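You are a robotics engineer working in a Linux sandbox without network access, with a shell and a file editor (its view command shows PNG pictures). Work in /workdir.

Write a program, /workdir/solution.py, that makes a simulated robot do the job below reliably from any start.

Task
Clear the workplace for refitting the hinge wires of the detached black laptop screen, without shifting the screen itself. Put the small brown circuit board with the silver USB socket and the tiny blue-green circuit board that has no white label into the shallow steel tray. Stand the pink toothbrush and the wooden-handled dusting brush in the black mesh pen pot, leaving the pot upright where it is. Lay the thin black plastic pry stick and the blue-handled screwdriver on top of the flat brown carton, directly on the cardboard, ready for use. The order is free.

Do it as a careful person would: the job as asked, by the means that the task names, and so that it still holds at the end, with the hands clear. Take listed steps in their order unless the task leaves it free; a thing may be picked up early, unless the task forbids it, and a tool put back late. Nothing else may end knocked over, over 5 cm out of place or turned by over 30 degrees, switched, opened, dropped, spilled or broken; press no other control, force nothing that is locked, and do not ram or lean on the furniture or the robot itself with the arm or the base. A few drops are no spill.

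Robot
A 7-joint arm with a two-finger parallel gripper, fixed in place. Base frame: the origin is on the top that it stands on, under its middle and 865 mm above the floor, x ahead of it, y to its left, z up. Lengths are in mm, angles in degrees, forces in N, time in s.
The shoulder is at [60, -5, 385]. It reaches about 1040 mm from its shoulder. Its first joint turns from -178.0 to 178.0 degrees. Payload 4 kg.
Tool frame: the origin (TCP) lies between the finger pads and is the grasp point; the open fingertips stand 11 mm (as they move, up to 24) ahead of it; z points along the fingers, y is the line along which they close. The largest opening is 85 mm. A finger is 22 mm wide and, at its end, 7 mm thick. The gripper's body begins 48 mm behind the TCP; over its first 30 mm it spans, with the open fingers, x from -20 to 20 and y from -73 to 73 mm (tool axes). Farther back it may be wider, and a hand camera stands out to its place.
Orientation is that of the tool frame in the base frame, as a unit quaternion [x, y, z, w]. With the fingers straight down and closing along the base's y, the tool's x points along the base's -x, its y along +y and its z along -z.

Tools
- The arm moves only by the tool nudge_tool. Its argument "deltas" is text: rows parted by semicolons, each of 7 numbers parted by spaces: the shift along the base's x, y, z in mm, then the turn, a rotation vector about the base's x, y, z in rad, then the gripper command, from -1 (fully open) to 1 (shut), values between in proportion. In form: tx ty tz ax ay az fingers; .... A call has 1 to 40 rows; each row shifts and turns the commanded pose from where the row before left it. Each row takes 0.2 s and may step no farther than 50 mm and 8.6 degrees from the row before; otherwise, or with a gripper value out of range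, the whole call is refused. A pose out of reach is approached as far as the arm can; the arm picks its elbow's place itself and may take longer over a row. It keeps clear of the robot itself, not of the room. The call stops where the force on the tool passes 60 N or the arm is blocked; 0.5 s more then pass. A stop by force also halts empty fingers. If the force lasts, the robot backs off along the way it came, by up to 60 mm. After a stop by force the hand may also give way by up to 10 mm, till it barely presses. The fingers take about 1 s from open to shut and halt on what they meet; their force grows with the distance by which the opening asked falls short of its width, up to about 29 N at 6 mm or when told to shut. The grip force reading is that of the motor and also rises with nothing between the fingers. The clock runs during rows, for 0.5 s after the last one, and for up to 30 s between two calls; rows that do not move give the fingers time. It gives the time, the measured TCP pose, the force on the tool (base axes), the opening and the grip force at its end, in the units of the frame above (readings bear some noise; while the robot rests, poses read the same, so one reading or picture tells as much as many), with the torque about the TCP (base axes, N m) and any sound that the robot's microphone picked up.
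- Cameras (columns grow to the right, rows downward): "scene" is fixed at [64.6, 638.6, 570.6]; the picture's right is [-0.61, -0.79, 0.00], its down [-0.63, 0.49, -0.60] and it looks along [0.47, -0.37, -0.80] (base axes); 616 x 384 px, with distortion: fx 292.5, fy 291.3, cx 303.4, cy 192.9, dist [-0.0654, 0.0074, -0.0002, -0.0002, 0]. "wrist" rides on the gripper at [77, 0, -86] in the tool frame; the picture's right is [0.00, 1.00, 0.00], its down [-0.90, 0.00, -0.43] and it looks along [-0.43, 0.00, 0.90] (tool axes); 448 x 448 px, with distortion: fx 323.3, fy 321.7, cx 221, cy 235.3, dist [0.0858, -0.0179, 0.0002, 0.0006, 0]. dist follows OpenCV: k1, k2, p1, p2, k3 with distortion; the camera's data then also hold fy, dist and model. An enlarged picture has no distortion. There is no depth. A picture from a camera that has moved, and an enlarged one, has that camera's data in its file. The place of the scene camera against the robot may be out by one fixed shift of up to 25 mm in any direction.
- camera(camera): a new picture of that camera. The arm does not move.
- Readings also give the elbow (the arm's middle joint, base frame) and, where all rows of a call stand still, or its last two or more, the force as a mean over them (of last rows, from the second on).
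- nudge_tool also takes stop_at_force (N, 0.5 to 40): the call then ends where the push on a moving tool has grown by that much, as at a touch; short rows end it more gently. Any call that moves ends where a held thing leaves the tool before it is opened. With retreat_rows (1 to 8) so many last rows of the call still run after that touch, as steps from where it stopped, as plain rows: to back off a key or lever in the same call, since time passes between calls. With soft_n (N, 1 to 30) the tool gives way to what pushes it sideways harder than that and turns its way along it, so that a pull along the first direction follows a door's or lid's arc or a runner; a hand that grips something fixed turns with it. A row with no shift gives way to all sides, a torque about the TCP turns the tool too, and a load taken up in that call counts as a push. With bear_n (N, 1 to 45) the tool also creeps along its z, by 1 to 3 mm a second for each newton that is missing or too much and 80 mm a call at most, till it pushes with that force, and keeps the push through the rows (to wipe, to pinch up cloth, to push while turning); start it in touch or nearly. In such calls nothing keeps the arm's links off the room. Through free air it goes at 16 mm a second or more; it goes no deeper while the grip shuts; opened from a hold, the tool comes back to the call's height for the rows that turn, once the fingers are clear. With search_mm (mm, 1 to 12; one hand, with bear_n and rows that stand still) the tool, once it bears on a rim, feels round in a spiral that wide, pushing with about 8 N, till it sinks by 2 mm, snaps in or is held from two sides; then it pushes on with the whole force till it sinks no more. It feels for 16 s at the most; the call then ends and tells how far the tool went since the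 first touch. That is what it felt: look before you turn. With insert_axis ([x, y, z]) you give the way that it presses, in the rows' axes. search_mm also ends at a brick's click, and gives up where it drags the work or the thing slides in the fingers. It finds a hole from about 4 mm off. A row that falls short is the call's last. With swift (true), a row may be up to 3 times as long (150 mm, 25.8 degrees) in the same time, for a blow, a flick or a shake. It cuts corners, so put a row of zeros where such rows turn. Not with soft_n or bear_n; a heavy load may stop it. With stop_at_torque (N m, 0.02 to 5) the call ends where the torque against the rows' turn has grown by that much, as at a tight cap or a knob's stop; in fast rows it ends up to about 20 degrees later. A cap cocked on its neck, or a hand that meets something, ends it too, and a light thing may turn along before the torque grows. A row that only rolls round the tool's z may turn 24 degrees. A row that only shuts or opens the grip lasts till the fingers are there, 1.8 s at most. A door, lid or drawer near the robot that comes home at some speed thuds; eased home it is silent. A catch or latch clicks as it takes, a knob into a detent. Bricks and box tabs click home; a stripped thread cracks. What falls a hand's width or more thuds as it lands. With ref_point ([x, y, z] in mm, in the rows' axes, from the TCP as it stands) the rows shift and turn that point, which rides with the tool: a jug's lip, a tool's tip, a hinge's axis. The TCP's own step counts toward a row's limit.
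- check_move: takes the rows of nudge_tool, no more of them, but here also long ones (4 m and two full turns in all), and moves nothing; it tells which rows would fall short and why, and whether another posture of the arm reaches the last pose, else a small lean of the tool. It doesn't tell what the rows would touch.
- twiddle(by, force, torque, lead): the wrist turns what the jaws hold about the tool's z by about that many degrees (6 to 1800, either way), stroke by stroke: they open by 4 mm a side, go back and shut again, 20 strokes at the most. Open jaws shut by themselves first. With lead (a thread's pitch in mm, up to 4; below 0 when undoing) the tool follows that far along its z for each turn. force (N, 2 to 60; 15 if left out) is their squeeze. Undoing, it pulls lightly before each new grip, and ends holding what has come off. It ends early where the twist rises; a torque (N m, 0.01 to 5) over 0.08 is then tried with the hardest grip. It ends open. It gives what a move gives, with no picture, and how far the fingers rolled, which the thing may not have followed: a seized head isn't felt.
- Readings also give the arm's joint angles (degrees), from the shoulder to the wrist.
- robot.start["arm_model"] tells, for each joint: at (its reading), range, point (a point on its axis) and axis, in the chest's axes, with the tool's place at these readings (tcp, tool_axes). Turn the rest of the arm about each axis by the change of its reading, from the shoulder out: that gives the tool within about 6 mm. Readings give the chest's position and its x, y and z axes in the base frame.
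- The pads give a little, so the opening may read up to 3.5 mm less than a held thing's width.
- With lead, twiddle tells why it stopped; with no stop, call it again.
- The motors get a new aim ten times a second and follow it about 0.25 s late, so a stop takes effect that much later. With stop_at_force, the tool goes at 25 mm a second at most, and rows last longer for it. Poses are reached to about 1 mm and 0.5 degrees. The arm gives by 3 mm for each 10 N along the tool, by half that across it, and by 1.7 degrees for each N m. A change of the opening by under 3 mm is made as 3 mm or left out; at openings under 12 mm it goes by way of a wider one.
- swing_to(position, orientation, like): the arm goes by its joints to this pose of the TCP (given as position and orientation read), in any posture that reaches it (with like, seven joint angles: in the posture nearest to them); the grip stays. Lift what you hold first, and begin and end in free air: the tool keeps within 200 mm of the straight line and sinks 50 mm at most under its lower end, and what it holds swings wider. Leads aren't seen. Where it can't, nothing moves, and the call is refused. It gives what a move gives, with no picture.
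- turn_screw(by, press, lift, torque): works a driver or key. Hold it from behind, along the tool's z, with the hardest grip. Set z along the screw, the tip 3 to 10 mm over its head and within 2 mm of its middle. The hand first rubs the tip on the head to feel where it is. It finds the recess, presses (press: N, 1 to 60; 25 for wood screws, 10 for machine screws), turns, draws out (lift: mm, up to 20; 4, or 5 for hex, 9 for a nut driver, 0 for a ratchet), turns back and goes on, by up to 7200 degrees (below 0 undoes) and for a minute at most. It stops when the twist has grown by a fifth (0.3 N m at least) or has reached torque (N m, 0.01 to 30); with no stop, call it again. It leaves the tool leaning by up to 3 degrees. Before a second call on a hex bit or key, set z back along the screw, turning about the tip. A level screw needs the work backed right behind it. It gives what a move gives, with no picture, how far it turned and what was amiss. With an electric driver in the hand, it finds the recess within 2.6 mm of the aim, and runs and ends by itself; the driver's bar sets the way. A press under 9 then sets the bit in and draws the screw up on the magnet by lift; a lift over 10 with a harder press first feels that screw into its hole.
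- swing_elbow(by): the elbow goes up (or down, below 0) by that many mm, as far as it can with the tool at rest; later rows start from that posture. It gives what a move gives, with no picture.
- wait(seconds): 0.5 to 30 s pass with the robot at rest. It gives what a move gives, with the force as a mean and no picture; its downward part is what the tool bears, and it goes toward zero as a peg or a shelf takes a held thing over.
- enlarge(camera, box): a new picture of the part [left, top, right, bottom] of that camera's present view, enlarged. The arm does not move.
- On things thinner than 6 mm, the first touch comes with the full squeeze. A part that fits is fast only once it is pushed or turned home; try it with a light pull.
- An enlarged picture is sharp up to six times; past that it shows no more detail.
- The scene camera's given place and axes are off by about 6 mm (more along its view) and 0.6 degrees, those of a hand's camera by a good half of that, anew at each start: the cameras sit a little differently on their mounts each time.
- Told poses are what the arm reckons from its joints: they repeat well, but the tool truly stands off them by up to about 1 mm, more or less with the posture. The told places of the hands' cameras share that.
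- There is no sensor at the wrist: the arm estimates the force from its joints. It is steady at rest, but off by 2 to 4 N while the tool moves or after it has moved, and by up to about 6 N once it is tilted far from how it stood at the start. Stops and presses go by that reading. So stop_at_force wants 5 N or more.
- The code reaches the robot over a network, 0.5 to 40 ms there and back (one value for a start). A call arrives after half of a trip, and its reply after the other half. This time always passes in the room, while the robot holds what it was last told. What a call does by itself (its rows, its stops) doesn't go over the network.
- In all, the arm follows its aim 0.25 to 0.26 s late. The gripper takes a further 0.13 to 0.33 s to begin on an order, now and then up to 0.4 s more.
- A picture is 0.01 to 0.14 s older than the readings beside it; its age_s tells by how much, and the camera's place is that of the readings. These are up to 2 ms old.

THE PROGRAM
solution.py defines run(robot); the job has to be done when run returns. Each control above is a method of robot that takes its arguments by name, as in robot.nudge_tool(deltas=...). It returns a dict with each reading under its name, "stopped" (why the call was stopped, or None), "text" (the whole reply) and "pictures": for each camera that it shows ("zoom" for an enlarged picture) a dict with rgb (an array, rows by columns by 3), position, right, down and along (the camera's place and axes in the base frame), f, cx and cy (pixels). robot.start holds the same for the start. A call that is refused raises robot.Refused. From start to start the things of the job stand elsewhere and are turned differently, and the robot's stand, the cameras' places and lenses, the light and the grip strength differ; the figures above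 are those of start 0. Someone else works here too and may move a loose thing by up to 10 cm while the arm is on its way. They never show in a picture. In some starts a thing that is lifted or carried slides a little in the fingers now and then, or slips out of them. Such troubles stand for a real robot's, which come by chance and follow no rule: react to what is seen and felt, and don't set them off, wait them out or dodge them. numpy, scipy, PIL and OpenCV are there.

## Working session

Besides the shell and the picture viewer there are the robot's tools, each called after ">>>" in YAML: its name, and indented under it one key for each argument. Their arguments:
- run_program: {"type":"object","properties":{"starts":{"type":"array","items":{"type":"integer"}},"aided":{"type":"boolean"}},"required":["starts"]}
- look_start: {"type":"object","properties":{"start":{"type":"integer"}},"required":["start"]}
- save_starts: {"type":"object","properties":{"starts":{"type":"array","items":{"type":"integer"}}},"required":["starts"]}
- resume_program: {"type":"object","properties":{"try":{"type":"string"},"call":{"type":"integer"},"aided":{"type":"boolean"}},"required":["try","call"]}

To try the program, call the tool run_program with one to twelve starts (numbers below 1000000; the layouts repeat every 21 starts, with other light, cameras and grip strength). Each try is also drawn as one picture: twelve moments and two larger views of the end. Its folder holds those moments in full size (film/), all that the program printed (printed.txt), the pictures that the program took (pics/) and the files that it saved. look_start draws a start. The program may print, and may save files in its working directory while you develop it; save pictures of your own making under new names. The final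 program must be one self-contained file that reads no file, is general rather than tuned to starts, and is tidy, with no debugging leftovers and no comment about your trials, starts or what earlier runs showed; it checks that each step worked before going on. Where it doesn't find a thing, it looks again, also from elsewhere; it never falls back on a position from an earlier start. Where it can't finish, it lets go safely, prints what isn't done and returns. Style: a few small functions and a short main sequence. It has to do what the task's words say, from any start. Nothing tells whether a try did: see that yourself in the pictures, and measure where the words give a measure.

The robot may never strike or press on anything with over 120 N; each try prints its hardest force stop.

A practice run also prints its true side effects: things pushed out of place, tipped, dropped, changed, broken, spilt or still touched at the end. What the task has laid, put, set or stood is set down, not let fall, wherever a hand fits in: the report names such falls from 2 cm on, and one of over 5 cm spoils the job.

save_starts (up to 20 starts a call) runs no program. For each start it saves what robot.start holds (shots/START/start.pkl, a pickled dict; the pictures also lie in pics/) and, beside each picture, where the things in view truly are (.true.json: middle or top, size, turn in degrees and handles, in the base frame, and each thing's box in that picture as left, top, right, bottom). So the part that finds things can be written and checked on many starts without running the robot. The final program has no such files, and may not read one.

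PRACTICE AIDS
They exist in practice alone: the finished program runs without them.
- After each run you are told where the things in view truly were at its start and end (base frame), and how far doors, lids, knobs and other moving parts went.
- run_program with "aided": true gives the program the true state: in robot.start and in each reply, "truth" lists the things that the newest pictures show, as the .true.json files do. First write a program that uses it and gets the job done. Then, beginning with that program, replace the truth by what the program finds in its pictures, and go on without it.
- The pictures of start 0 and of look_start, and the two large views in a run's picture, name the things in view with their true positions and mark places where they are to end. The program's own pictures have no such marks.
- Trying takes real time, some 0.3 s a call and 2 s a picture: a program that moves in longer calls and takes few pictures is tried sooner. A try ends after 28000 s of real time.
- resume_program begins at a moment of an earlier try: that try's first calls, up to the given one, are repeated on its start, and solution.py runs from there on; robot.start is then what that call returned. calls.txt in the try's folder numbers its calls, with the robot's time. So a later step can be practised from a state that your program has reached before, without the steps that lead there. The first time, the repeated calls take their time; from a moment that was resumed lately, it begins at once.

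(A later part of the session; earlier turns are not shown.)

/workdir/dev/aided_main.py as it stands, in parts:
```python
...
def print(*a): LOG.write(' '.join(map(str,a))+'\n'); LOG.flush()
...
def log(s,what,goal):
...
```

>>> run_program:
  starts: [22,24,25,26,27,28,29,30,31,32]
  aided: true

```text
start 22: the program ran to its end; ended at 232 s after 207 calls; force stops 0; side effects: none; picture: runs/014_start22/film.png
truly, at the start (base frame, mm): brown USB socket board middle [648.0, 368.0, -61.0], turned -126.0 degrees; screw tray top [235.0, 594.0, -121.0], turned 153.0 degrees; small green circuit board middle [473.0, 469.0, -69.0], turned 25.0 degrees; steel screw tray middle [235.0, 594.0, -118.0], turned 153.0 degrees; pink toothbrush middle [430.0, 323.0, -63.0], turned 89.0 degrees; pen pot middle [313.0, 797.0, -75.0], turned 0.0 degrees; dusting brush middle [477.0, 262.0, -64.0], turned 82.0 degrees; plastic pry stick middle [439.0, 599.0, -123.0], turned 95.0 degrees; flat carton middle [508.0, 348.0, -98.0], turned 0.0 degrees; small cross screwdriver middle [396.0, 622.0, -119.0], turned 94.0 degrees; foam can cap middle [307.0, 276.0, 157.0], turned 84.0 degrees; foam cleaner can middle [307.0, 276.0, 40.0], turned 84.0 degrees; steel bracket middle [307.0, 360.0, -69.0], turned 65.0 degrees
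truly, at the end (base frame, mm): brown USB socket board middle [252.0, 585.0, -118.0], turned -118.0 degrees; screw tray top [235.0, 595.0, -121.0], turned 153.0 degrees; small green circuit board middle [216.0, 604.0, -119.0], turned 62.0 degrees; steel screw tray middle [235.0, 595.0, -118.0], turned 153.0 degrees; pink toothbrush middle [298.0, 817.0, -39.0], turned 73.0 degrees; pen pot middle [313.0, 797.0, -75.0], turned 0.0 degrees; dusting brush middle [323.0, 817.0, -36.0], turned 72.0 degrees; plastic pry stick middle [412.0, 473.0, -68.0], turned 0.0 degrees; flat carton middle [509.0, 348.0, -98.0], turned 0.0 degrees; small cross screwdriver middle [399.0, 433.0, -65.0], turned 0.0 degrees; foam cleaner can middle [307.0, 276.0, 40.0], turned 84.0 degrees; foam can cap middle [307.0, 276.0, 157.0], turned 84.0 degrees; rubber bumper middle [378.0, 328.0, -69.0], turned -13.0 degrees; steel bracket middle [307.0, 360.0, -69.0], turned 65.0 degrees; curved tweezers middle [492.0, 397.0, -69.0], turned -30.0 degrees; curved tweezers leg middle [491.0, 397.0, -66.0], turned to -0.0 degrees (shut 0.0, open 3.0)
truly, parts that move: curved tweezers leg turns from 0 (shut) to 3 (open) degrees: -0 at the start, -0 to -0 on the way, -0 at the end; straight tweezers leg turns from 0 (shut) to 3 (open) degrees: -0 at the start, -0 to -0 on the way, -0 at the end; far hinge inner screw turns from 0 (shut) to 720 (open) degrees: 0 at the start, 0 to 0 on the way, 0 at the end; far hinge outer screw turns from 0 (shut) to 720 (open) degrees: 0 at the start, 0 to 0 on the way, 0 at the end; far hinge arm turns from 0 (shut) to 120 (open) degrees: 0 at the start, 0 to 0 on the way, 0 at the end

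start 24: the program ran to its end; ended at 236 s after 207 calls; force stops 0; side effects: none; picture: runs/014_start24/film.png
truly, at the start (base frame, mm): brown USB socket board middle [660.0, -325.0, -61.0], turned -67.0 degrees; screw tray top [488.0, 249.0, -121.0], turned -80.0 degrees; small green circuit board middle [512.0, -7.0, -69.0], turned 170.0 degrees; steel screw tray middle [488.0, 249.0, -118.0], turned -80.0 degrees; pink toothbrush middle [532.0, -76.0, -63.0], turned 44.0 degrees; pen pot middle [785.0, 342.0, -75.0], turned -45.0 degrees; dusting brush middle [522.0, -152.0, -64.0], turned 37.0 degrees; plastic pry stick middle [745.0, 139.0, -123.0], turned 46.0 degrees; flat carton middle [606.0, -113.0, -98.0], turned -45.0 degrees; small cross screwdriver middle [617.0, 193.0, -119.0], turned 78.0 degrees; foam can cap middle [412.0, -22.0, 157.0], turned 39.0 degrees; foam cleaner can middle [412.0, -22.0, 40.0], turned 39.0 degrees; steel bracket middle [471.0, 38.0, -69.0], turned 20.0 degrees; wireless card middle [657.0, 347.0, -124.0], turned -39.0 degrees; spare memory module middle [700.0, 318.0, -124.0], turned -45.0 degrees
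truly, at the end (base frame, mm): brown USB socket board middle [485.0, 268.0, -118.0], turned 9.0 degrees; screw tray top [488.0, 249.0, -121.0], turned -80.0 degrees; small green circuit board middle [492.0, 227.0, -119.0], turned -170.0 degrees; steel screw tray middle [488.0, 249.0, -118.0], turned -80.0 degrees; pink toothbrush middle [794.0, 368.0, -36.0], turned 20.0 degrees; pen pot middle [785.0, 342.0, -75.0], turned -45.0 degrees; dusting brush middle [807.0, 348.0, -36.0], turned 21.0 degrees; plastic pry stick middle [627.0, 42.0, -68.0], turned -45.0 degrees; flat carton middle [606.0, -113.0, -98.0], turned -45.0 degrees; small cross screwdriver middle [588.0, 25.0, -65.0], turned -45.0 degrees; foam cleaner can middle [412.0, -22.0, 40.0], turned 39.0 degrees; foam can cap middle [412.0, -22.0, 157.0], turned 39.0 degrees; rubber bumper middle [499.0, -35.0, -69.0], turned -58.0 degrees; steel bracket middle [471.0, 38.0, -69.0], turned 20.0 degrees; curved tweezers middle [629.0, -67.0, -69.0], turned -75.0 degrees; curved tweezers leg middle [628.0, -66.0, -66.0], turned to -0.0 degrees (shut 0.0, open 3.0)
truly, parts that move: curved tweezers leg turns from 0 (shut) to 3 (open) degrees: -0 at the start, -0 to -0 on the way, -0 at the end; near hinge inner screw turns from 0 (shut) to 720 (open) degrees: 0 at the start, 0 to 0 on the way, 0 at the end; near hinge outer screw turns from 0 (shut) to 720 (open) degrees: 0 at the start, 0 to 0 on the way, 0 at the end; near hinge arm turns from 0 (shut) to 120 (open) degrees: 0 at the start, 0 to 0 on the way, 0 at the end; straight tweezers leg turns from 0 (shut) to 3 (open) degrees: -0 at the start, -0 to -0 on the way, -0 at the end

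start 25: the program ran to its end; ended at 227 s after 207 calls; force stops 0; side effects: none; picture: runs/014_start25/film.png
truly, at the start (base frame, mm): brown USB socket board middle [631.0, -260.0, -61.0], turned -95.0 degrees; screw tray top [619.0, 222.0, -121.0], turned -157.0 degrees; small green circuit board middle [561.0, 19.0, -69.0], turned -122.0 degrees; steel screw tray middle [619.0, 222.0, -118.0], turned -157.0 degrees; pink toothbrush middle [532.0, -76.0, -63.0], turned 44.0 degrees; pen pot middle [785.0, 342.0, -75.0], turned -45.0 degrees; dusting brush middle [522.0, -152.0, -64.0], turned 37.0 degrees; plastic pry stick middle [745.0, 139.0, -123.0], turned 46.0 degrees; flat carton middle [606.0, -113.0, -98.0], turned -45.0 degrees; small cross screwdriver middle [720.0, 161.0, -119.0], turned 49.0 degrees; foam can cap middle [412.0, -22.0, 157.0], turned 39.0 degrees; foam cleaner can middle [412.0, -22.0, 40.0], turned 39.0 degrees; steel bracket middle [471.0, 38.0, -69.0], turned 20.0 degrees; wireless card middle [657.0, 347.0, -124.0], turned -39.0 degrees
truly, at the end (base frame, mm): brown USB socket board middle [637.0, 231.0, -118.0], turned -66.0 degrees; screw tray top [619.0, 223.0, -121.0], turned -157.0 degrees; small green circuit board middle [598.0, 214.0, -119.0], turned -158.0 degrees; steel screw tray middle [619.0, 223.0, -118.0], turned -157.0 degrees; pink toothbrush middle [793.0, 368.0, -37.0], turned 20.0 degrees; pen pot middle [786.0, 342.0, -75.0], turned -45.0 degrees; dusting brush middle [807.0, 348.0, -36.0], turned 22.0 degrees; plastic pry stick middle [628.0, 42.0, -68.0], turned -45.0 degrees; flat carton middle [606.0, -113.0, -98.0], turned -45.0 degrees; small cross screwdriver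 middle [587.0, 26.0, -65.0], turned -45.0 degrees; foam cleaner can middle [412.0, -22.0, 40.0], turned 39.0 degrees; foam can cap middle [412.0, -22.0, 157.0], turned 39.0 degrees; rubber bumper middle [499.0, -35.0, -69.0], turned -58.0 degrees; steel bracket middle [471.0, 38.0, -69.0], turned 20.0 degrees; curved tweezers middle [629.0, -67.0, -69.0], turned -75.0 degrees; curved tweezers leg middle [628.0, -66.0, -66.0], turned to -0.0 degrees (shut 0.0, open 3.0)
truly, parts that move: curved tweezers leg turns from 0 (shut) to 3 (open) degrees: -0 at the start, -0 to -0 on the way, -0 at the end; straight tweezers leg turns from 0 (shut) to 3 (open) degrees: -0 at the start, -0 to -0 on the way, -0 at the end; near hinge arm turns from 0 (shut) to 120 (open) degrees: 0 at the start, 0 to 0 on the way, 0 at the end; far hinge arm turns from 0 (shut) to 120 (open) degrees: 0 at the start, 0 to 0 on the way, 0 at the end; near hinge inner screw turns from 0 (shut) to 720 (open) degrees: 0 at the start, 0 to 0 on the way, 0 at the end; near hinge outer screw turns from 0 (shut) to 720 (open) degrees: 0 at the start, 0 to 0 on the way, 0 at the end

start 26: the program ran to its end; ended at 225 s after 189 calls; force stops 0; side effects: none; picture: runs/014_start26/film.png
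truly, at the start (base frame, mm): brown USB socket board middle [669.0, -115.0, -61.0], turned 122.0 degrees; screw tray top [538.0, 371.0, -121.0], turned -108.0 degrees; small green circuit board middle [736.0, 95.0, -69.0], turned -53.0 degrees; steel screw tray middle [538.0, 371.0, -118.0], turned -108.0 degrees; pink toothbrush middle [567.0, 30.0, -63.0], turned 44.0 degrees; pen pot middle [820.0, 448.0, -75.0], turned -45.0 degrees; dusting brush middle [557.0, -46.0, -64.0], turned 37.0 degrees; plastic pry stick middle [752.0, 246.0, -123.0], turned 52.0 degrees; flat carton middle [641.0, -7.0, -98.0], turned -45.0 degrees; small cross screwdriver middle [662.0, 331.0, -119.0], turned 85.0 degrees; foam can cap middle [447.0, 84.0, 157.0], turned 39.0 degrees; foam cleaner can middle [447.0, 84.0, 40.0], turned 39.0 degrees
truly, at the end (base frame, mm): brown USB socket board middle [545.0, 391.0, -118.0], turned 162.0 degrees; screw tray top [539.0, 372.0, -121.0], turned -109.0 degrees; small green circuit board middle [530.0, 349.0, -119.0], turned 69.0 degrees; steel screw tray middle [539.0, 372.0, -118.0], turned -109.0 degrees; pink toothbrush middle [824.0, 476.0, -35.0], turned 33.0 degrees; pen pot middle [820.0, 448.0, -75.0], turned -45.0 degrees; dusting brush middle [840.0, 458.0, -36.0], turned 32.0 degrees; plastic pry stick middle [662.0, 149.0, -68.0], turned -45.0 degrees; flat carton middle [641.0, -7.0, -98.0], turned -45.0 degrees; small cross screwdriver middle [623.0, 129.0, -65.0], turned -45.0 degrees; foam cleaner can middle [447.0, 84.0, 40.0], turned 39.0 degrees; foam can cap middle [447.0, 84.0, 157.0], turned 39.0 degrees; rubber bumper middle [534.0, 71.0, -69.0], turned -58.0 degrees; steel bracket middle [507.0, 144.0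, -69.0], turned 20.0 degrees; curved tweezers middle [664.0, 39.0, -69.0], turned -75.0 degrees; curved tweezers leg middle [663.0, 40.0, -66.0], turned to -0.0 degrees (shut 0.0, open 3.0)
truly, parts that move: curved tweezers leg turns from 0 (shut) to 3 (open) degrees: -0 at the start, -0 to -0 on the way, -0 at the end; near hinge arm turns from 0 (shut) to 120 (open) degrees: 0 at the start, 0 to 0 on the way, 0 at the end; straight tweezers leg turns from 0 (shut) to 3 (open) degrees: -0 at the start, -0 to -0 on the way, -0 at the end

start 27: the program ran to its end; ended at 260 s after 236 calls; force stops 0; side effects: none; picture: runs/014_start27/film.png
truly, at the start (base frame, mm): brown USB socket board middle [672.0, -316.0, -61.0], turned -83.0 degrees; screw tray top [645.0, 257.0, -121.0], turned 20.0 degrees; small green circuit board middle [737.0, -6.0, -69.0], turned -38.0 degrees; steel screw tray middle [645.0, 257.0, -118.0], turned 20.0 degrees; pink toothbrush middle [567.0, -40.0, -63.0], turned 44.0 degrees; pen pot middle [820.0, 377.0, -75.0], turned -45.0 degrees; dusting brush middle [557.0, -117.0, -64.0], turned 37.0 degrees; plastic pry stick middle [780.0, 174.0, -123.0], turned 46.0 degrees; flat carton middle [641.0, -78.0, -98.0], turned -45.0 degrees; small cross screwdriver middle [755.0, 196.0, -119.0], turned 49.0 degrees; foam can cap middle [447.0, 13.0, 157.0], turned 39.0 degrees; foam cleaner can middle [447.0, 13.0, 40.0], turned 39.0 degrees; near hinge arm middle [691.0, -368.0, -61.0], turned to 0.0 degrees (shut 0.0, open 120.0); screen panel middle [712.0, -210.0, -66.0], turned -45.0 degrees; detached screen housing middle [712.0, -210.0, -66.0], turned -45.0 degrees; short curled black aerial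 wire middle [735.0, -325.0, -62.0]
truly, at the end (base frame, mm): brown USB socket board middle [627.0, 250.0, -118.0], turned -70.0 degrees; screw tray top [646.0, 257.0, -121.0], turned 20.0 degrees; small green circuit board middle [668.0, 264.0, -120.0], turned 19.0 degrees; steel screw tray middle [646.0, 257.0, -118.0], turned 20.0 degrees; pink toothbrush middle [826.0, 404.0, -37.0], turned 26.0 degrees; pen pot middle [820.0, 378.0, -75.0], turned -45.0 degrees; dusting brush middle [841.0, 385.0, -36.0], turned 27.0 degrees; plastic pry stick middle [663.0, 78.0, -67.0], turned -44.0 degrees; flat carton middle [641.0, -78.0, -98.0], turned -45.0 degrees; small cross screwdriver middle [623.0, 61.0, -65.0], turned -45.0 degrees; foam cleaner can middle [447.0, 13.0, 40.0], turned 39.0 degrees; foam can cap middle [447.0, 13.0, 157.0], turned 39.0 degrees; rubber bumper middle [534.0, 0.0, -69.0], turned -58.0 degrees; steel bracket middle [507.0, 73.0, -69.0], turned 20.0 degrees; curved tweezers middle [664.0, -32.0, -69.0], turned -75.0 degrees; curved tweezers leg middle [663.0, -31.0, -66.0], turned to -0.0 degrees (shut 0.0, open 3.0)
truly, parts that move: near hinge arm turns from 0 (shut) to 120 (open) degrees: 0 at the start, 0 to 0 on the way, 0 at the end; curved tweezers leg turns from 0 (shut) to 3 (open) degrees: -0 at the start, -0 to -0 on the way, -0 at the end; near hinge inner screw turns from 0 (shut) to 720 (open) degrees: 0 at the start, 0 to 0 on the way, 0 at the end; near hinge outer screw turns from 0 (shut) to 720 (open) degrees: 0 at the start, 0 to 0 on the way, 0 at the end; straight tweezers leg turns from 0 (shut) to 3 (open) degrees: -0 at the start, -0 to -0 on the way, -0 at the end

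start 28: the program ran to its end; ended at 226 s after 189 calls; force stops 0; side effects: none; picture: runs/014_start28/film.png
truly, at the start (base frame, mm): brown USB socket board middle [558.0, -270.0, -61.0], turned 140.0 degrees; screw tray top [531.0, 340.0, -121.0], turned -8.0 degrees; small green circuit board middle [686.0, 5.0, -69.0], turned -41.0 degrees; steel screw tray middle [531.0, 340.0, -118.0], turned -8.0 degrees; pink toothbrush middle [497.0, -40.0, -63.0], turned 44.0 degrees; pen pot middle [749.0, 378.0, -75.0], turned -45.0 degrees; dusting brush middle [487.0, -116.0, -64.0], turned 37.0 degrees; plastic pry stick middle [710.0, 174.0, -123.0], turned 46.0 degrees; flat carton middle [571.0, -78.0, -98.0], turned -45.0 degrees; small cross screwdriver middle [684.0, 196.0, -119.0], turned 49.0 degrees; foam can cap middle [377.0, 13.0, 157.0], turned 39.0 degrees; foam cleaner can middle [377.0, 13.0, 40.0], turned 39.0 degrees; curved tweezers leg middle [592.0, -31.0, -66.0], turned to -0.0 degrees (shut 0.0, open 3.0); curved tweezers middle [593.0, -31.0, -69.0], turned -75.0 degrees; rubber bumper middle [463.0, 0.0, -69.0], turned -58.0 degrees; steel bracket middle [436.0, 73.0, -69.0], turned 20.0 degrees
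truly, at the end (base frame, mm): brown USB socket board middle [510.0, 342.0, -118.0], turned -98.0 degrees; screw tray top [530.0, 341.0, -121.0], turned -8.0 degrees; small green circuit board middle [552.0, 338.0, -119.0], turned -8.0 degrees; steel screw tray middle [530.0, 341.0, -118.0], turned -8.0 degrees; pink toothbrush middle [753.0, 401.0, -40.0], turned 27.0 degrees; pen pot middle [749.0, 377.0, -75.0], turned -45.0 degrees; dusting brush middle [771.0, 384.0, -36.0], turned 25.0 degrees; plastic pry stick middle [592.0, 78.0, -68.0], turned -45.0 degrees; flat carton middle [571.0, -78.0, -98.0], turned -45.0 degrees; small cross screwdriver middle [554.0, 59.0, -65.0], turned -45.0 degrees; foam cleaner can middle [377.0, 13.0, 40.0], turned 39.0 degrees; foam can cap middle [377.0, 13.0, 157.0], turned 39.0 degrees; rubber bumper middle [463.0, 0.0, -69.0], turned -58.0 degrees; steel bracket middle [436.0, 73.0, -69.0], turned 20.0 degrees; curved tweezers middle [593.0, -31.0, -69.0], turned -75.0 degrees; curved tweezers leg middle [592.0, -31.0, -66.0], turned to -0.0 degrees (shut 0.0, open 3.0)
truly, parts that move: curved tweezers leg turns from 0 (shut) to 3 (open) degrees: -0 at the start, -0 to -0 on the way, -0 at the end; straight tweezers leg turns from 0 (shut) to 3 (open) degrees: -0 at the start, -0 to -0 on the way, -0 at the end; near hinge inner screw turns from 0 (shut) to 720 (open) degrees: 0 at the start, 0 to 0 on the way, 0 at the end; near hinge outer screw turns from 0 (shut) to 720 (open) degrees: 0 at the start, 0 to 0 on the way, 0 at the end; near hinge arm turns from 0 (shut) to 120 (open) degrees: 0 at the start, 0 to 0 on the way, 0 at the end

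start 29: the program ran to its end; ended at 241 s after 203 calls; force stops 0; side effects: none; picture: runs/014_start29/film.png
truly, at the start (base frame, mm): brown USB socket board middle [681.0, -286.0, -61.0], turned -25.0 degrees; screw tray top [479.0, 248.0, -121.0], turned 161.0 degrees; small green circuit board middle [587.0, 47.0, -69.0], turned -158.0 degrees; steel screw tray middle [479.0, 248.0, -118.0], turned 161.0 degrees; pink toothbrush middle [532.0, -76.0, -63.0], turned 44.0 degrees; pen pot middle [785.0, 342.0, -75.0], turned -45.0 degrees; dusting brush middle [522.0, -152.0, -64.0], turned 37.0 degrees; plastic pry stick middle [745.0, 139.0, -123.0], turned 46.0 degrees; flat carton middle [606.0, -113.0, -98.0], turned -45.0 degrees; small cross screwdriver middle [720.0, 161.0, -119.0], turned 49.0 degrees; foam can cap middle [412.0, -22.0, 157.0], turned 39.0 degrees; foam cleaner can middle [412.0, -22.0, 40.0], turned 39.0 degrees; rubber bumper middle [499.0, -35.0, -69.0], turned -58.0 degrees; curved tweezers leg middle [628.0, -66.0, -66.0], turned to -0.0 degrees (shut 0.0, open 3.0); curved tweezers middle [629.0, -67.0, -69.0], turned -75.0 degrees; screen panel middle [677.0, -245.0, -66.0], turned -45.0 degrees
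truly, at the end (base frame, mm): brown USB socket board middle [499.0, 241.0, -118.0], turned 71.0 degrees; screw tray top [480.0, 247.0, -121.0], turned 161.0 degrees; small green circuit board middle [459.0, 254.0, -119.0], turned -109.0 degrees; steel screw tray middle [480.0, 247.0, -118.0], turned 161.0 degrees; pink toothbrush middle [792.0, 369.0, -36.0], turned 22.0 degrees; pen pot middle [785.0, 342.0, -75.0], turned -45.0 degrees; dusting brush middle [806.0, 349.0, -36.0], turned 22.0 degrees; plastic pry stick middle [745.0, 139.0, -123.0], turned 46.0 degrees; flat carton middle [606.0, -113.0, -98.0], turned -45.0 degrees; small cross screwdriver middle [720.0, 161.0, -119.0], turned 49.0 degrees; small star screwdriver middle [703.0, 184.0, -119.0], turned 43.0 degrees; straight tweezers leg middle [758.0, 88.0, -121.0], turned to -0.0 degrees (shut 0.0, open 3.0); straight tweezers middle [762.0, 91.0, -124.0], turned 41.0 degrees; spare solid state drive middle [742.0, 290.0, -124.0], turned -42.0 degrees; spare memory module middle [700.0, 318.0, -124.0], turned -45.0 degrees; curved tweezers middle [629.0, -67.0, -69.0], turned -75.0 degrees
truly, parts that move: curved tweezers leg turns from 0 (shut) to 3 (open) degrees: -0 at the start, -0 to -0 on the way, -0 at the end; near hinge arm turns from 0 (shut) to 120 (open) degrees: 0 at the start, 0 to 0 on the way, 0 at the end; near hinge inner screw turns from 0 (shut) to 720 (open) degrees: 0 at the start, 0 to 0 on the way, 0 at the end; near hinge outer screw turns from 0 (shut) to 720 (open) degrees: 0 at the start, 0 to 0 on the way, 0 at the end; straight tweezers leg turns from 0 (shut) to 3 (open) degrees: -0 at the start, -0 to -0 on the way, -0 at the end

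start 30: the program ran to its end; ended at 236 s after 196 calls; force stops 0; side effects: none; picture: runs/014_start30/film.png
truly, at the start (base frame, mm): brown USB socket board middle [708.0, -216.0, -61.0], turned -31.0 degrees; screw tray top [650.0, 479.0, -121.0], turned 0.0 degrees; small green circuit board middle [639.0, 13.0, -69.0], turned 100.0 degrees; steel screw tray middle [650.0, 479.0, -118.0], turned 0.0 degrees; pink toothbrush middle [497.0, -40.0, -63.0], turned 44.0 degrees; pen pot middle [749.0, 378.0, -75.0], turned -45.0 degrees; dusting brush middle [487.0, -116.0, -64.0], turned 37.0 degrees; plastic pry stick middle [710.0, 174.0, -123.0], turned 46.0 degrees; flat carton middle [571.0, -78.0, -98.0], turned -45.0 degrees; small cross screwdriver middle [546.0, 232.0, -119.0], turned -20.0 degrees; foam can cap middle [377.0, 13.0, 157.0], turned 39.0 degrees; foam cleaner can middle [377.0, 13.0, 40.0], turned 39.0 degrees; steel bracket middle [436.0, 73.0, -69.0], turned 20.0 degrees
truly, at the end (base frame, mm): brown USB socket board middle [630.0, 477.0, -118.0], turned 0.0 degrees; screw tray top [650.0, 479.0, -121.0], turned 0.0 degrees; small green circuit board middle [673.0, 480.0, -119.0], turned -148.0 degrees; steel screw tray middle [650.0, 479.0, -118.0], turned 0.0 degrees; pink toothbrush middle [755.0, 405.0, -36.0], turned 28.0 degrees; pen pot middle [750.0, 377.0, -75.0], turned -45.0 degrees; dusting brush middle [770.0, 386.0, -36.0], turned 28.0 degrees; plastic pry stick middle [710.0, 174.0, -123.0], turned 46.0 degrees; flat carton middle [571.0, -78.0, -98.0], turned -45.0 degrees; small cross screwdriver middle [553.0, 61.0, -65.0], turned -45.0 degrees; foam cleaner can middle [377.0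, 13.0, 40.0], turned 39.0 degrees; foam can cap middle [377.0, 13.0, 157.0], turned 39.0 degrees; rubber bumper middle [463.0, 0.0, -69.0], turned -58.0 degrees; steel bracket middle [436.0, 73.0, -69.0], turned 20.0 degrees; curved tweezers middle [593.0, -31.0, -69.0], turned -75.0 degrees; curved tweezers leg middle [592.0, -31.0, -66.0], turned to -0.0 degrees (shut 0.0, open 3.0)
truly, parts that move: curved tweezers leg turns from 0 (shut) to 3 (open) degrees: -0 at the start, -0 to -0 on the way, -0 at the end; far hinge arm turns from 0 (shut) to 120 (open) degrees: 0 at the start, 0 to 0 on the way, 0 at the end; far hinge inner screw turns from 0 (shut) to 720 (open) degrees: 0 at the start, 0 to 0 on the way, 0 at the end; straight tweezers leg turns from 0 (shut) to 3 (open) degrees: -0 at the start, -0 to -0 on the way, -0 at the end

start 31: the program ran to its end; ended at 212 s after 189 calls; force stops 0; side effects: none; picture: runs/014_start31/film.png
truly, at the start (base frame, mm): brown USB socket board middle [596.0, 425.0, -61.0], turned 105.0 degrees; screw tray top [165.0, 612.0, -121.0], turned -76.0 degrees; small green circuit board middle [322.0, 479.0, -69.0], turned -132.0 degrees; steel screw tray middle [165.0, 612.0, -118.0], turned -76.0 degrees; pink toothbrush middle [380.0, 373.0, -63.0], turned 89.0 degrees; pen pot middle [263.0, 847.0, -75.0], turned 0.0 degrees; dusting brush middle [427.0, 312.0, -64.0], turned 82.0 degrees; plastic pry stick middle [379.0, 675.0, -123.0], turned 91.0 degrees; flat carton middle [458.0, 398.0, -98.0], turned 0.0 degrees; small cross screwdriver middle [346.0, 672.0, -119.0], turned 94.0 degrees; foam can cap middle [257.0, 326.0, 157.0], turned 84.0 degrees; foam cleaner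 can middle [257.0, 326.0, 40.0], turned 84.0 degrees; screen panel middle [602.0, 355.0, -66.0], turned 0.0 degrees; detached screen housing middle [602.0, 355.0, -66.0], turned 0.0 degrees; near hinge arm middle [698.0, 229.0, -61.0], turned to 0.0 degrees (shut 0.0, open 120.0); short curled black aerial wire middle [700.0, 290.0, -62.0]
truly, at the end (base frame, mm): brown USB socket board middle [161.0, 632.0, -118.0], turned -166.0 degrees; screw tray top [166.0, 613.0, -121.0], turned -76.0 degrees; small green circuit board middle [170.0, 590.0, -119.0], turned -76.0 degrees; steel screw tray middle [166.0, 613.0, -118.0], turned -76.0 degrees; pink toothbrush middle [245.0, 868.0, -36.0], turned 78.0 degrees; pen pot middle [263.0, 847.0, -75.0], turned 0.0 degrees; dusting brush middle [269.0, 868.0, -36.0], turned 79.0 degrees; plastic pry stick middle [363.0, 522.0, -68.0], turned 0.0 degrees; flat carton middle [459.0, 399.0, -98.0], turned 0.0 degrees; small cross screwdriver middle [348.0, 482.0, -65.0], turned 0.0 degrees; foam cleaner can middle [257.0, 326.0, 40.0], turned 84.0 degrees; foam can cap middle [257.0, 326.0, 157.0], turned 84.0 degrees; rubber bumper middle [328.0, 378.0, -69.0], turned -13.0 degrees; steel bracket middle [257.0, 410.0, -69.0], turned 65.0 degrees; curved tweezers middle [442.0, 447.0, -69.0], turned -30.0 degrees; curved tweezers leg middle [441.0, 447.0, -66.0], turned to -0.0 degrees (shut 0.0, open 3.0)
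truly, parts that move: near hinge arm turns from 0 (shut) to 120 (open) degrees: 0 at the start, 0 to 0 on the way, 0 at the end; curved tweezers leg turns from 0 (shut) to 3 (open) degrees: -0 at the start, -0 to -0 on the way, -0 at the end; far hinge arm turns from 0 (shut) to 120 (open) degrees: 0 at the start, 0 to 0 on the way, 0 at the end; far hinge inner screw turns from 0 (shut) to 720 (open) degrees: 0 at the start, 0 to 0 on the way, 0 at the end; far hinge outer screw turns from 0 (shut) to 720 (open) degrees: 0 at the start, 0 to 0 on the way, 0 at the end; straight tweezers leg turns from 0 (shut) to 3 (open) degrees: -0 at the start, -0 to -0 on the way, -0 at the end

start 32: the program ran to its end; ended at 228 s after 189 calls; force stops 0; side effects: none; picture: runs/014_start32/film.png
truly, at the start (base frame, mm): brown USB socket board middle [595.0, -353.0, -61.0], turned 78.0 degrees; screw tray top [544.0, 309.0, -121.0], turned -135.0 degrees; small green circuit board middle [662.0, -60.0, -69.0], turned 40.0 degrees; steel screw tray middle [544.0, 309.0, -118.0], turned -135.0 degrees; pink toothbrush middle [497.0, -111.0, -63.0], turned 44.0 degrees; pen pot middle [749.0, 307.0, -75.0], turned -45.0 degrees; dusting brush middle [487.0, -187.0, -64.0], turned 37.0 degrees; plastic pry stick middle [710.0, 104.0, -123.0], turned 46.0 degrees; flat carton middle [571.0, -148.0, -98.0], turned -45.0 degrees; small cross screwdriver middle [684.0, 125.0, -119.0], turned 49.0 degrees; foam can cap middle [377.0, -57.0, 157.0], turned 39.0 degrees; foam cleaner can middle [377.0, -57.0, 40.0], turned 39.0 degrees; rubber bumper middle [463.0, -70.0, -69.0], turned -58.0 degrees; steel bracket middle [436.0, 2.0, -69.0],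 turned 20.0 degrees; curved tweezers leg middle [592.0, -101.0, -66.0], turned to -0.0 degrees (shut 0.0, open 3.0); screen panel middle [641.0, -280.0, -66.0], turned -45.0 degrees
truly, at the end (base frame, mm): brown USB socket board middle [559.0, 322.0, -118.0], turned 135.0 degrees; screw tray top [544.0, 309.0, -121.0], turned -135.0 degrees; small green circuit board middle [529.0, 293.0, -119.0], turned 45.0 degrees; steel screw tray middle [544.0, 309.0, -118.0], turned -135.0 degrees; pink toothbrush middle [758.0, 332.0, -37.0], turned 23.0 degrees; pen pot middle [749.0, 307.0, -75.0], turned -45.0 degrees; dusting brush middle [771.0, 313.0, -36.0], turned 20.0 degrees; plastic pry stick middle [591.0, 7.0, -68.0], turned -45.0 degrees; flat carton middle [571.0, -148.0, -98.0], turned -45.0 degrees; small cross screwdriver middle [554.0, -12.0, -65.0], turned -45.0 degrees; foam cleaner can middle [377.0, -57.0, 40.0], turned 39.0 degrees; foam can cap middle [377.0, -57.0, 157.0], turned 39.0 degrees; rubber bumper middle [463.0, -70.0, -69.0], turned -58.0 degrees; steel bracket middle [436.0, 2.0, -69.0], turned 20.0 degrees; curved tweezers middle [593.0, -102.0, -69.0], turned -75.0 degrees; curved tweezers leg middle [592.0, -101.0, -66.0], turned to -0.0 degrees (shut 0.0, open 3.0)
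truly, parts that move: curved tweezers leg turns from 0 (shut) to 3 (open) degrees: -0 at the start, -0 to -0 on the way, -0 at the end; near hinge inner screw turns from 0 (shut) to 720 (open) degrees: 0 at the start, 0 to 0 on the way, 0 at the end; near hinge outer screw turns from 0 (shut) to 720 (open) degrees: 0 at the start, 0 to 0 on the way, 0 at the end; near hinge arm turns from 0 (shut) to 120 (open) degrees: 0 at the start, 0 to 0 on the way, 0 at the end; straight tweezers leg turns from 0 (shut) to 3 (open) degrees: -0 at the start, -0 to -0 on the way, -0 at the end
```

```bash
cd /workdir; for d in runs/014_*; do echo "== $d"; grep -E "TROUBLE|MOVED|now |left the" $d/log.txt | grep -v "MOVED dusting.*tilt [4-7][0-9]" | grep -v "MOVED pink.*tilt [4-7][0-9]" | sed -E 's/q \[[^]]*\]//' | cut -c1-230; done
```

```text
== runs/014_start22
grip 67.2 [476, 472, -44, 25, 12, 0] e0.0 w 11.3 0.2  stopped in row 1: the held thing left the tool;   MOVED small green circuit board [473.0, 469.0, -69.0]->[475.0, 466.0, -69.0] yaw 25.0->26.0 tilt 0
TROUBLE teal missed
  now [475.0, 465.0, -69.0] 26.0 0
== runs/014_start24
TROUBLE teal missed
grip 70.8 [508, -6, -44, -10, -12, 0] e0.0 w 23.2 0.0    MOVED small green circuit board [511.0, -7.0, -69.0]->[519.0, -19.0, -69.0] yaw 170.0->178.0 tilt 0
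  now [519.0, -20.0, -69.0] 179.0 0
== runs/014_start25
grip 65.5 [562, 22, -43, 58, 12, 0] e0.0 w 11.3 0.1  stopped in row 1: the held thing left the tool;   MOVED small green circuit board [561.0, 19.0, -69.0]->[557.0, 22.0, -69.0] yaw -122.0->-125.0 tilt 0
TROUBLE teal missed
  now [557.0, 22.0, -69.0] -125.0 0
== runs/014_start26
== runs/014_start27
move 75.3 [668, 266, -70, 20, 12, 0] e0.4 w 11.2 0.1  stopped in row 2: the held thing left the tool;   rel [-16.  -8.  48.] yaw -19 tilt 175
TROUBLE teal slipped
  now [661.0, 271.0, -120.0] 1.0 175
move 191.1 [748, 150, -9, 34, 6, 0] e101.4 w 0.0 30.8  stopped in row 4: the held thing left the tool;   rel [ 31.   9. 117.] yaw 33 tilt 97
TROUBLE pry slipped
  now [789.0, 166.0, -122.0] 67.0 97
== runs/014_start28
== runs/014_start29
TROUBLE pry short None
  now [745.0, 139.0, -123.0] 46.0 0
TROUBLE pry short None
  now [745.0, 139.0, -123.0] 46.0 0
TROUBLE pry short None
  now [745.0, 139.0, -123.0] 46.0 0
TROUBLE driver short None
  now [720.0, 161.0, -119.0] 49.0 0
TROUBLE driver short None
  now [720.0, 161.0, -119.0] 49.0 0
TROUBLE driver short None
  now [720.0, 161.0, -119.0] 49.0 0
== runs/014_start30
grip 75.3 [639, 10, -44, -80, 12, 0] e0.0 w 12.8 2.6  stopped in row 1: the held thing left the tool;  
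TROUBLE pry short None
  now [710.0, 174.0, -123.0] 46.0 0
TROUBLE pry short None
  now [710.0, 174.0, -123.0] 46.0 0
TROUBLE pry short None
  now [710.0, 174.0, -123.0] 46.0 0
== runs/014_start31
== runs/014_start32
```

```bash
cd /workdir; grep -A14 "===== pry 0" runs/014_start29/log.txt | cut -c1-200; echo; grep -A14 "===== pry 0" runs/014_start30/log.txt | cut -c1-200; echo; grep -A28 "===== teal 0" runs/014_start27/log.txt | sed -E 's/q \[[^]]*\]//'| cut -c1-200;  grep -A22 "===== pry 0" runs/014_start27/log.txt | sed -E 's/q \[[^]]*\]//'| cut -c1-200
```

```text
===== pry 0
grip 154.0 [756, 328, 143, 25, 26, 0] e0.0 w 84.4 0.1 q [4, 73, -58, 59, -105, -51, 143]  
   travel margin 69 z 143
move 157.3 [575, -107, 210, -11, 26, 0] e0.3 w 84.4 0.1 q [-47, 43, -53, 113, -99, -34, 110]  
   travel margin 101 z 210
move 160.1 [714, 133, 45, 12, 25, 0] e0.4 w 84.4 0.1 q [-13, 71, -46, 85, -87, -35, 114]  
grip 162.0 [714, 133, 45, 12, 25, 0] e0.0 w 20.4 0.0 q [-13, 71, -46, 85, -87, -35, 114]  
  grip ((0, 0, 0), 6, 0)
   travel margin 32 z 45
move 164.3 [736, 135, -2, 39, 10, 0] e62.7 w 20.4 0.1 q [-13, 94, -80, 56, -90, -68, 175]  
TROUBLE pry short None
grip 165.1 [737, 135, -2, 39, 10, 0] e0.0 w 20.4 0.1 q [-13, 94, -80, 56, -90, -68, 175]  
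move 166.0 [737, 134, 58, 39, 10, 0] e1.0 w 20.4 0.2 q [-14, 89, -81, 58, -93, -72, 174]  
  now [745.0, 139.0, -123.0] 46.0 0
===== pry 1

===== pry 0
grip 160.7 [722, 361, 143, 29, 26, 0] e0.0 w 84.8 0.0 q [5, 73, -60, 64, -102, -51, 140]  
   travel margin 69 z 143
move 164.0 [539, -73, 210, -8, 26, 0] e0.3 w 84.8 0.0 q [-48, 41, -57, 121, -93, -34, 102]  
   travel margin 74 z 210
move 166.8 [678, 166, 45, 15, 25, 0] e0.5 w 84.8 0.1 q [-12, 71, -48, 92, -79, -37, 106]  
grip 168.5 [679, 166, 45, 15, 26, 0] e0.0 w 19.6 0.0 q [-12, 71, -48, 92, -79, -37, 106]  
  grip ((0, 0, 0), 6, 0)
   travel margin 34 z 45
move 171.2 [706, 171, -11, 44, 7, 0] e54.3 w 19.6 0.1 q [-10, 95, -80, 58, -89, -72, 175]  
TROUBLE pry short None
grip 172.0 [706, 171, -10, 44, 7, 0] e0.0 w 19.6 0.2 q [-10, 95, -80, 58, -89, -72, 175]  
move 172.9 [705, 171, 50, 44, 7, 0] e0.9 w 19.6 0.1 q [-10, 90, -82, 60, -92, -75, 174]  
  now [710.0, 174.0, -123.0] 46.0 0
===== pry 1

===== teal 0
grip 57.5 [616, 244, 31, 24, 25, 0] e0.0 w 84.8 0.0   
   travel margin 79 z 31
move 58.6 [616, 244, 30, 24, 26, 0] e1.1 w 84.8 0.1   
   travel margin 64 z 30
move 61.1 [705, -6, 20, 0, 26, 0] e0.6 w 84.8 0.0   
grip 62.7 [704, -6, 20, 0, 26, 0] e0.0 w 23.9 0.0   
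  grip ((0, 0, 0), 12, 0)
   travel margin 34 z 20
move 65.0 [740, -8, -10, -38, 11, 0] e0.8 w 23.9 0.1   
move 65.9 [740, -8, -30, -38, 12, 0] e0.9 w 23.9 0.1   
move 68.0 [741, -7, -45, -38, 12, 0] e4.9 w 23.9 0.6  stopped in row 7: the force on the tool changed  
  touch -0.1
grip 69.2 [740, -8, -44, -38, 12, 0] e0.0 w 12.7 4.5   
move 70.3 [740, -8, -29, -38, 12, 0] e0.6 w 12.7 4.6    rel [-8. -0. 23.] yaw 0 tilt 0
move 71.2 [740, -8, -6, -38, 12, 0] e1.1 w 12.7 4.9    rel [-8. -0. 23.] yaw 0 tilt 0
   travel margin 21 z -6
move 74.1 [670, 266, -21, 20, 12, 0] e0.6 w 12.7 4.1    rel [-9. -1. 23.] yaw 0 tilt 0
move 75.3 [668, 266, -70, 20, 12, 0] e0.4 w 11.2 0.1  stopped in row 2: the held thing left the tool;   rel [-16.  -8.  48.] yaw -19 tilt 175
TROUBLE teal slipped
grip 76.5 [668, 266, -70, 20, 12, 0] e0.0 w 23.9 0.0   
move 77.5 [668, 266, -10, 20, 12, 0] e0.2 w 23.9 0.1   
  now [661.0, 271.0, -120.0] 1.0 175
===== teal 1
grip 80.8 [668, 266, -10, 20, 12, 0] e0.0 w 85.3 0.0   
   travel margin 74 z -10
move 82.3 [616, 244, 31, 24, 26, 0] e0.6 w 85.3 0.1   
   travel margin 39 z 31
move 83.7 [631, 258, -31, 25, 25, 0] e0.6 w 85.3 0.1   
===== pry 0
grip 172.2 [791, 364, 143, 27, 26, 0] e0.0 w 85.3 0.0   
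   travel margin 31 z 143
move 175.6 [608, -74, 211, -7, 26, 0] e0.6 w 85.3 0.0   
   travel margin 98 z 211
move 178.4 [749, 166, 44, 14, 26, 0] e1.0 w 85.3 0.0   
grip 180.2 [749, 166, 44, 14, 25, 0] e0.0 w 20.0 0.0   
  grip ((-20, 0, 0), 6, 0)
   travel margin 8 z 44
move 182.8 [765, 159, -64, 46, 6, 0] e1.0 w 20.0 0.1   
move 183.6 [764, 157, -87, 46, 6, 0] e0.7 w 20.0 0.0   
move 185.7 [765, 158, -100, 46, 6, 0] e5.4 w 20.0 0.0  stopped in row 7: the force on the tool changed  
  touch 0.4
move 186.4 [764, 158, -99, 46, 6, 0] e0.3 w 20.0 0.1   
grip 187.7 [764, 158, -99, 46, 6, 0] e0.0 w 6.0 38.2   
move 188.8 [766, 157, -85, 46, 6, 0] e1.2 w 6.0 37.7    rel [20. -0. 25.] yaw -0 tilt 1
move 189.9 [763, 158, -61, 46, 6, 0] e1.2 w 6.0 38.2    rel [20. -0. 25.] yaw -0 tilt 0
   travel margin 10 z -15
move 191.1 [748, 150, -9, 34, 6, 0] e101.4 w 0.0 30.8  stopped in row 4: the held thing left the tool;   rel [ 31.   9. 117.] yaw 33 tilt 97
TROUBLE pry slipped
grip 192.4 [748, 150, -9, 34, 6, 0] e0.0 w 20.0 0.0   
move 193.5 [747, 149, 51, 34, 6, 0] e0.6 w 20.0 0.1   
  now [789.0, 166.0, -122.0] 67.0 97
```

```bash
cd /workdir; for d in runs/014_*; do echo "== $d"; python3 - $d <<'E'
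import sys,re
cur=None;last=None;out=[]
for l in open(sys.argv[1]+'/log.txt'):
    if l.startswith('====='): cur=l.split()[1];last=None;out.append('|'+cur)
    m=re.search(r'rel \[(.*?)\] yaw (\S+) tilt (\S+)',l)
    if m:
        v=[float(x) for x in m.group(1).split()]
        if last is None or max(abs(a-b) for a,b in zip(v,last))>=3: out.append(str([int(x) for x in v]).replace(' ',''));last=v
    m=re.search(r'touch (\S+)',l)
    if m: out.append('t'+m.group(1))
print(' '.join(out))
E
done
```

```text
== runs/014_start22
|usb t0.1 [-9,6,21] [-10,5,24] t3.8 |teal t-0.8 |teal t-0.8 [-8,0,23] t-0.4 |brush t-1.2 [-48,1,27] [-49,1,31] t7.6 |tooth t-0.9 [-37,0,17] t6.5 |pry t-0.6 [0,0,23] t0.4 |driver t-0.5 [19,1,22] t0.2
== runs/014_start24
|usb t-0.1 [10,-5,26] t1.2 |teal t-0.1 |teal t-0.1 [9,0,23] t0.4 |brush t-0.7 [-47,1,28] t4.5 |tooth t0.0 [-36,0,17] t3.0 |pry t0.4 [0,1,24] t0.9 |driver t0.2 [6,0,20] t0.7
== runs/014_start25
|usb t0.7 [6,9,25] t1.2 |teal t0.1 |teal t0.2 [-8,-1,23] t0.6 |brush t-0.6 [-48,1,29] t5.1 |tooth t0.0 [-35,0,17] t3.4 |pry t0.4 [1,0,24] t0.7 |driver t0.5 [18,-1,23] t0.8
== runs/014_start26
|usb t1.1 [-5,-9,23] t2.3 |teal t-0.3 [-8,0,24] t0.3 |brush t-0.7 [-47,1,27] t3.4 |tooth t-0.1 [-36,0,17] t3.1 |pry t0.4 [19,-1,25] t0.6 |driver t0.5 [19,0,22] t0.6
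== runs/014_start27
|usb t0.3 [6,9,25] [5,9,28] t3.2 |teal t-0.1 [-8,0,23] [-16,-8,48] |teal t4.1 [-7,0,24] t0.2 |brush t-1.0 [-47,1,28] t3.5 |tooth t-0.2 [-37,1,17] t3.5 |pry t0.4 [20,0,25] [31,9,117] |pry t0.2 [20,0,29] t0.6 |driver t0.3 [19,0,22] t2.2
== runs/014_start28
|usb t0.8 [-10,5,22] t2.0 |teal t-0.1 [-8,0,24] t0.3 |brush t-0.9 [-48,1,29] t4.7 |tooth t0.0 [-36,0,18] t4.0 |pry t0.3 [0,0,24] t1.0 |driver t0.2 [19,0,22] t0.9
== runs/014_start29
|usb t-0.2 [9,-5,26] t0.6 |teal t0.1 [-9,0,23] t0.7 |brush t-0.6 [-47,1,28] t3.6 |tooth t-0.2 [-35,0,17] t2.8 |pry |pry |pry |driver |driver |driver
== runs/014_start30
|usb t-0.2 [10,-5,26] t1.1 |teal t-0.0 [-7,0,23] t0.2 |brush t-0.7 [-48,0,28] t4.3 |tooth t0.0 [-36,0,17] t4.0 |pry |pry |pry |driver t0.4 [32,-1,23] t0.6
== runs/014_start31
|usb t0.9 [-6,-9,23] t1.9 |teal t0.1 [-9,-1,23] t0.3 |brush t-0.8 [-47,0,28] t5.1 |tooth t0.0 [-36,0,17] t3.8 |pry t0.2 [1,0,25] t0.5 |driver t0.2 [19,0,23] t1.2
== runs/014_start32
|usb t1.3 [-6,-9,24] t2.4 |teal t0.3 [-9,0,24] t0.6 |brush t-0.6 [-48,0,28] t4.7 |tooth t0.1 [-36,0,17] [-39,0,18] t6.4 |pry t0.6 [-1,0,24] t1.3 |driver t0.5 [19,0,23] t0.8
```

```bash
cd /workdir; sed -n '/===== brush 0/,/===== pry 0/p' runs/014_start29/log.txt | grep -E "^move|=====" | sed -E 's/ rel.*//; s/ stopped.*//; s/ MOVED.*//; s/ w [0-9.]+ [0-9.]+//' | cut -c1-100; for d in runs/014_*; do grep -A1 "===== pry 0" $d/log.txt | tail -1 | sed -E 's/.*q /q /'; done
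```

```text
===== brush 0
move 88.8 [756, 328, 144, 26, 25, 0] e0.5 q [28, 61, 9, 60, -14, 33, 9]  
move 92.8 [491, -142, 104, -18, 26, 0] e0.3 q [-23, 42, -5, 130, -9, -19, 11]  
move 97.2 [564, -121, -15, 37, -12, 0] e0.5 q [-8, 67, 0, 79, 13, 43, 35]  
move 98.0 [564, -120, -36, 37, -12, 0] e0.7 q [-8, 69, 0, 78, 13, 41, 34]  
move 100.1 [564, -122, -51, 37, -12, 0] e4.4 q [-8, 71, 0, 77, 13, 40, 34]
move 100.8 [563, -121, -48, 37, -12, 0] e1.4 q [-8, 70, 0, 78, 13, 40, 34]  
move 103.8 [564, -121, -36, 37, -12, 0] e0.2 q [-8, 69, 0, 78, 13, 41, 34]  
move 104.7 [564, -121, -10, 37, -12, 0] e0.3 q [-9, 66, 0, 79, 13, 43, 34]  
move 108.6 [784, 342, 147, 26, 68, 0] e1.3 q [10, 70, -24, 88, -3, -44, 26]  
move 111.2 [808, 353, 38, 26, 56, 0] e0.9 q [15, 78, -18, 71, -10, -26, 28]  
move 112.7 [809, 354, 28, 26, 56, 0] e3.6 q [15, 80, -18, 70, -10, -26, 28]  
move 115.5 [766, 334, 81, 25, 56, 0] e0.2 q [13, 71, -20, 85, -12, -32, 29]  
move 116.5 [766, 333, 140, 25, 56, 0] e0.8 q [13, 63, -19, 88, -15, -28, 29]  
move 119.7 [756, 329, 143, 26, 26, 0] e0.7 q [32, 61, 17, 61, -26, 34, 17]  
===== tooth 0
move 121.6 [756, 327, 144, 25, 25, 0] e0.7 q [32, 61, 18, 60, -26, 35, 16]  
move 124.9 [530, -75, 109, -9, 16, 0] e0.6 q [-5, 41, 4, 117, -28, 6, 28]  
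move 129.4 [558, -51, -12, 44, 0, 0] e0.2 q [-3, 61, 3, 93, -7, 24, 56]  
move 130.3 [558, -51, -33, 44, 0, 0] e0.3 q [-4, 64, 2, 93, -7, 22, 56]  
move 132.4 [558, -52, -47, 44, 0, 0] e4.8 q [-4, 66, 2, 92, -7, 21, 56]
move 133.1 [558, -52, -46, 44, 0, 0] e0.3 q [-4, 66, 2, 92, -7, 21, 56]  
move 135.6 [558, -51, -31, 44, 0, 0] e0.8 q [-4, 64, 2, 93, -6, 22, 55]  
move 136.5 [557, -51, -7, 44, 0, 0] e0.7 q [-4, 61, 3, 94, -6, 24, 55]  
move 140.0 [782, 341, 121, 24, 80, 1] e1.1 q [-4, 94, -52, 86, 14, -58, 51]  
move 142.8 [776, 361, 16, 25, 78, 0] e0.6 q [0, 104, -49, 74, 19, -57, 47]  
move 144.7 [775, 361, 4, 25, 78, 0] e2.8 q [0, 105, -49, 72, 20, -57, 46]
move 147.4 [717, 333, 38, 25, 78, 0] e0.2 q [-4, 101, -47, 90, 18, -68, 50]  
move 148.4 [717, 333, 98, 25, 78, 1] e0.4 q [-5, 95, -50, 97, 13, -68, 53]  
move 153.3 [756, 328, 143, 25, 26, 0] e0.6 q [4, 73, -58, 59, -105, -51, 143]  
===== pry 0
q [77, 66, 16, 49, -22, 40, 11]  
q [38, 63, 31, 61, -45, 39, 27]  
q [38, 63, 30, 61, -43, 38, 25]  
q [32, 75, 12, 26, -14, 52, 4]  
q [31, 68, 17, 43, -22, 44, 10]  
q [43, 62, 33, 66, -47, 37, 30]  
q [4, 73, -58, 59, -105, -51, 143]  
q [5, 73, -60, 64, -102, -51, 140]  
q [78, 73, 6, 32, -8, 49, 3]  
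q [39, 58, 31, 74, -49, 33, 34]  
```

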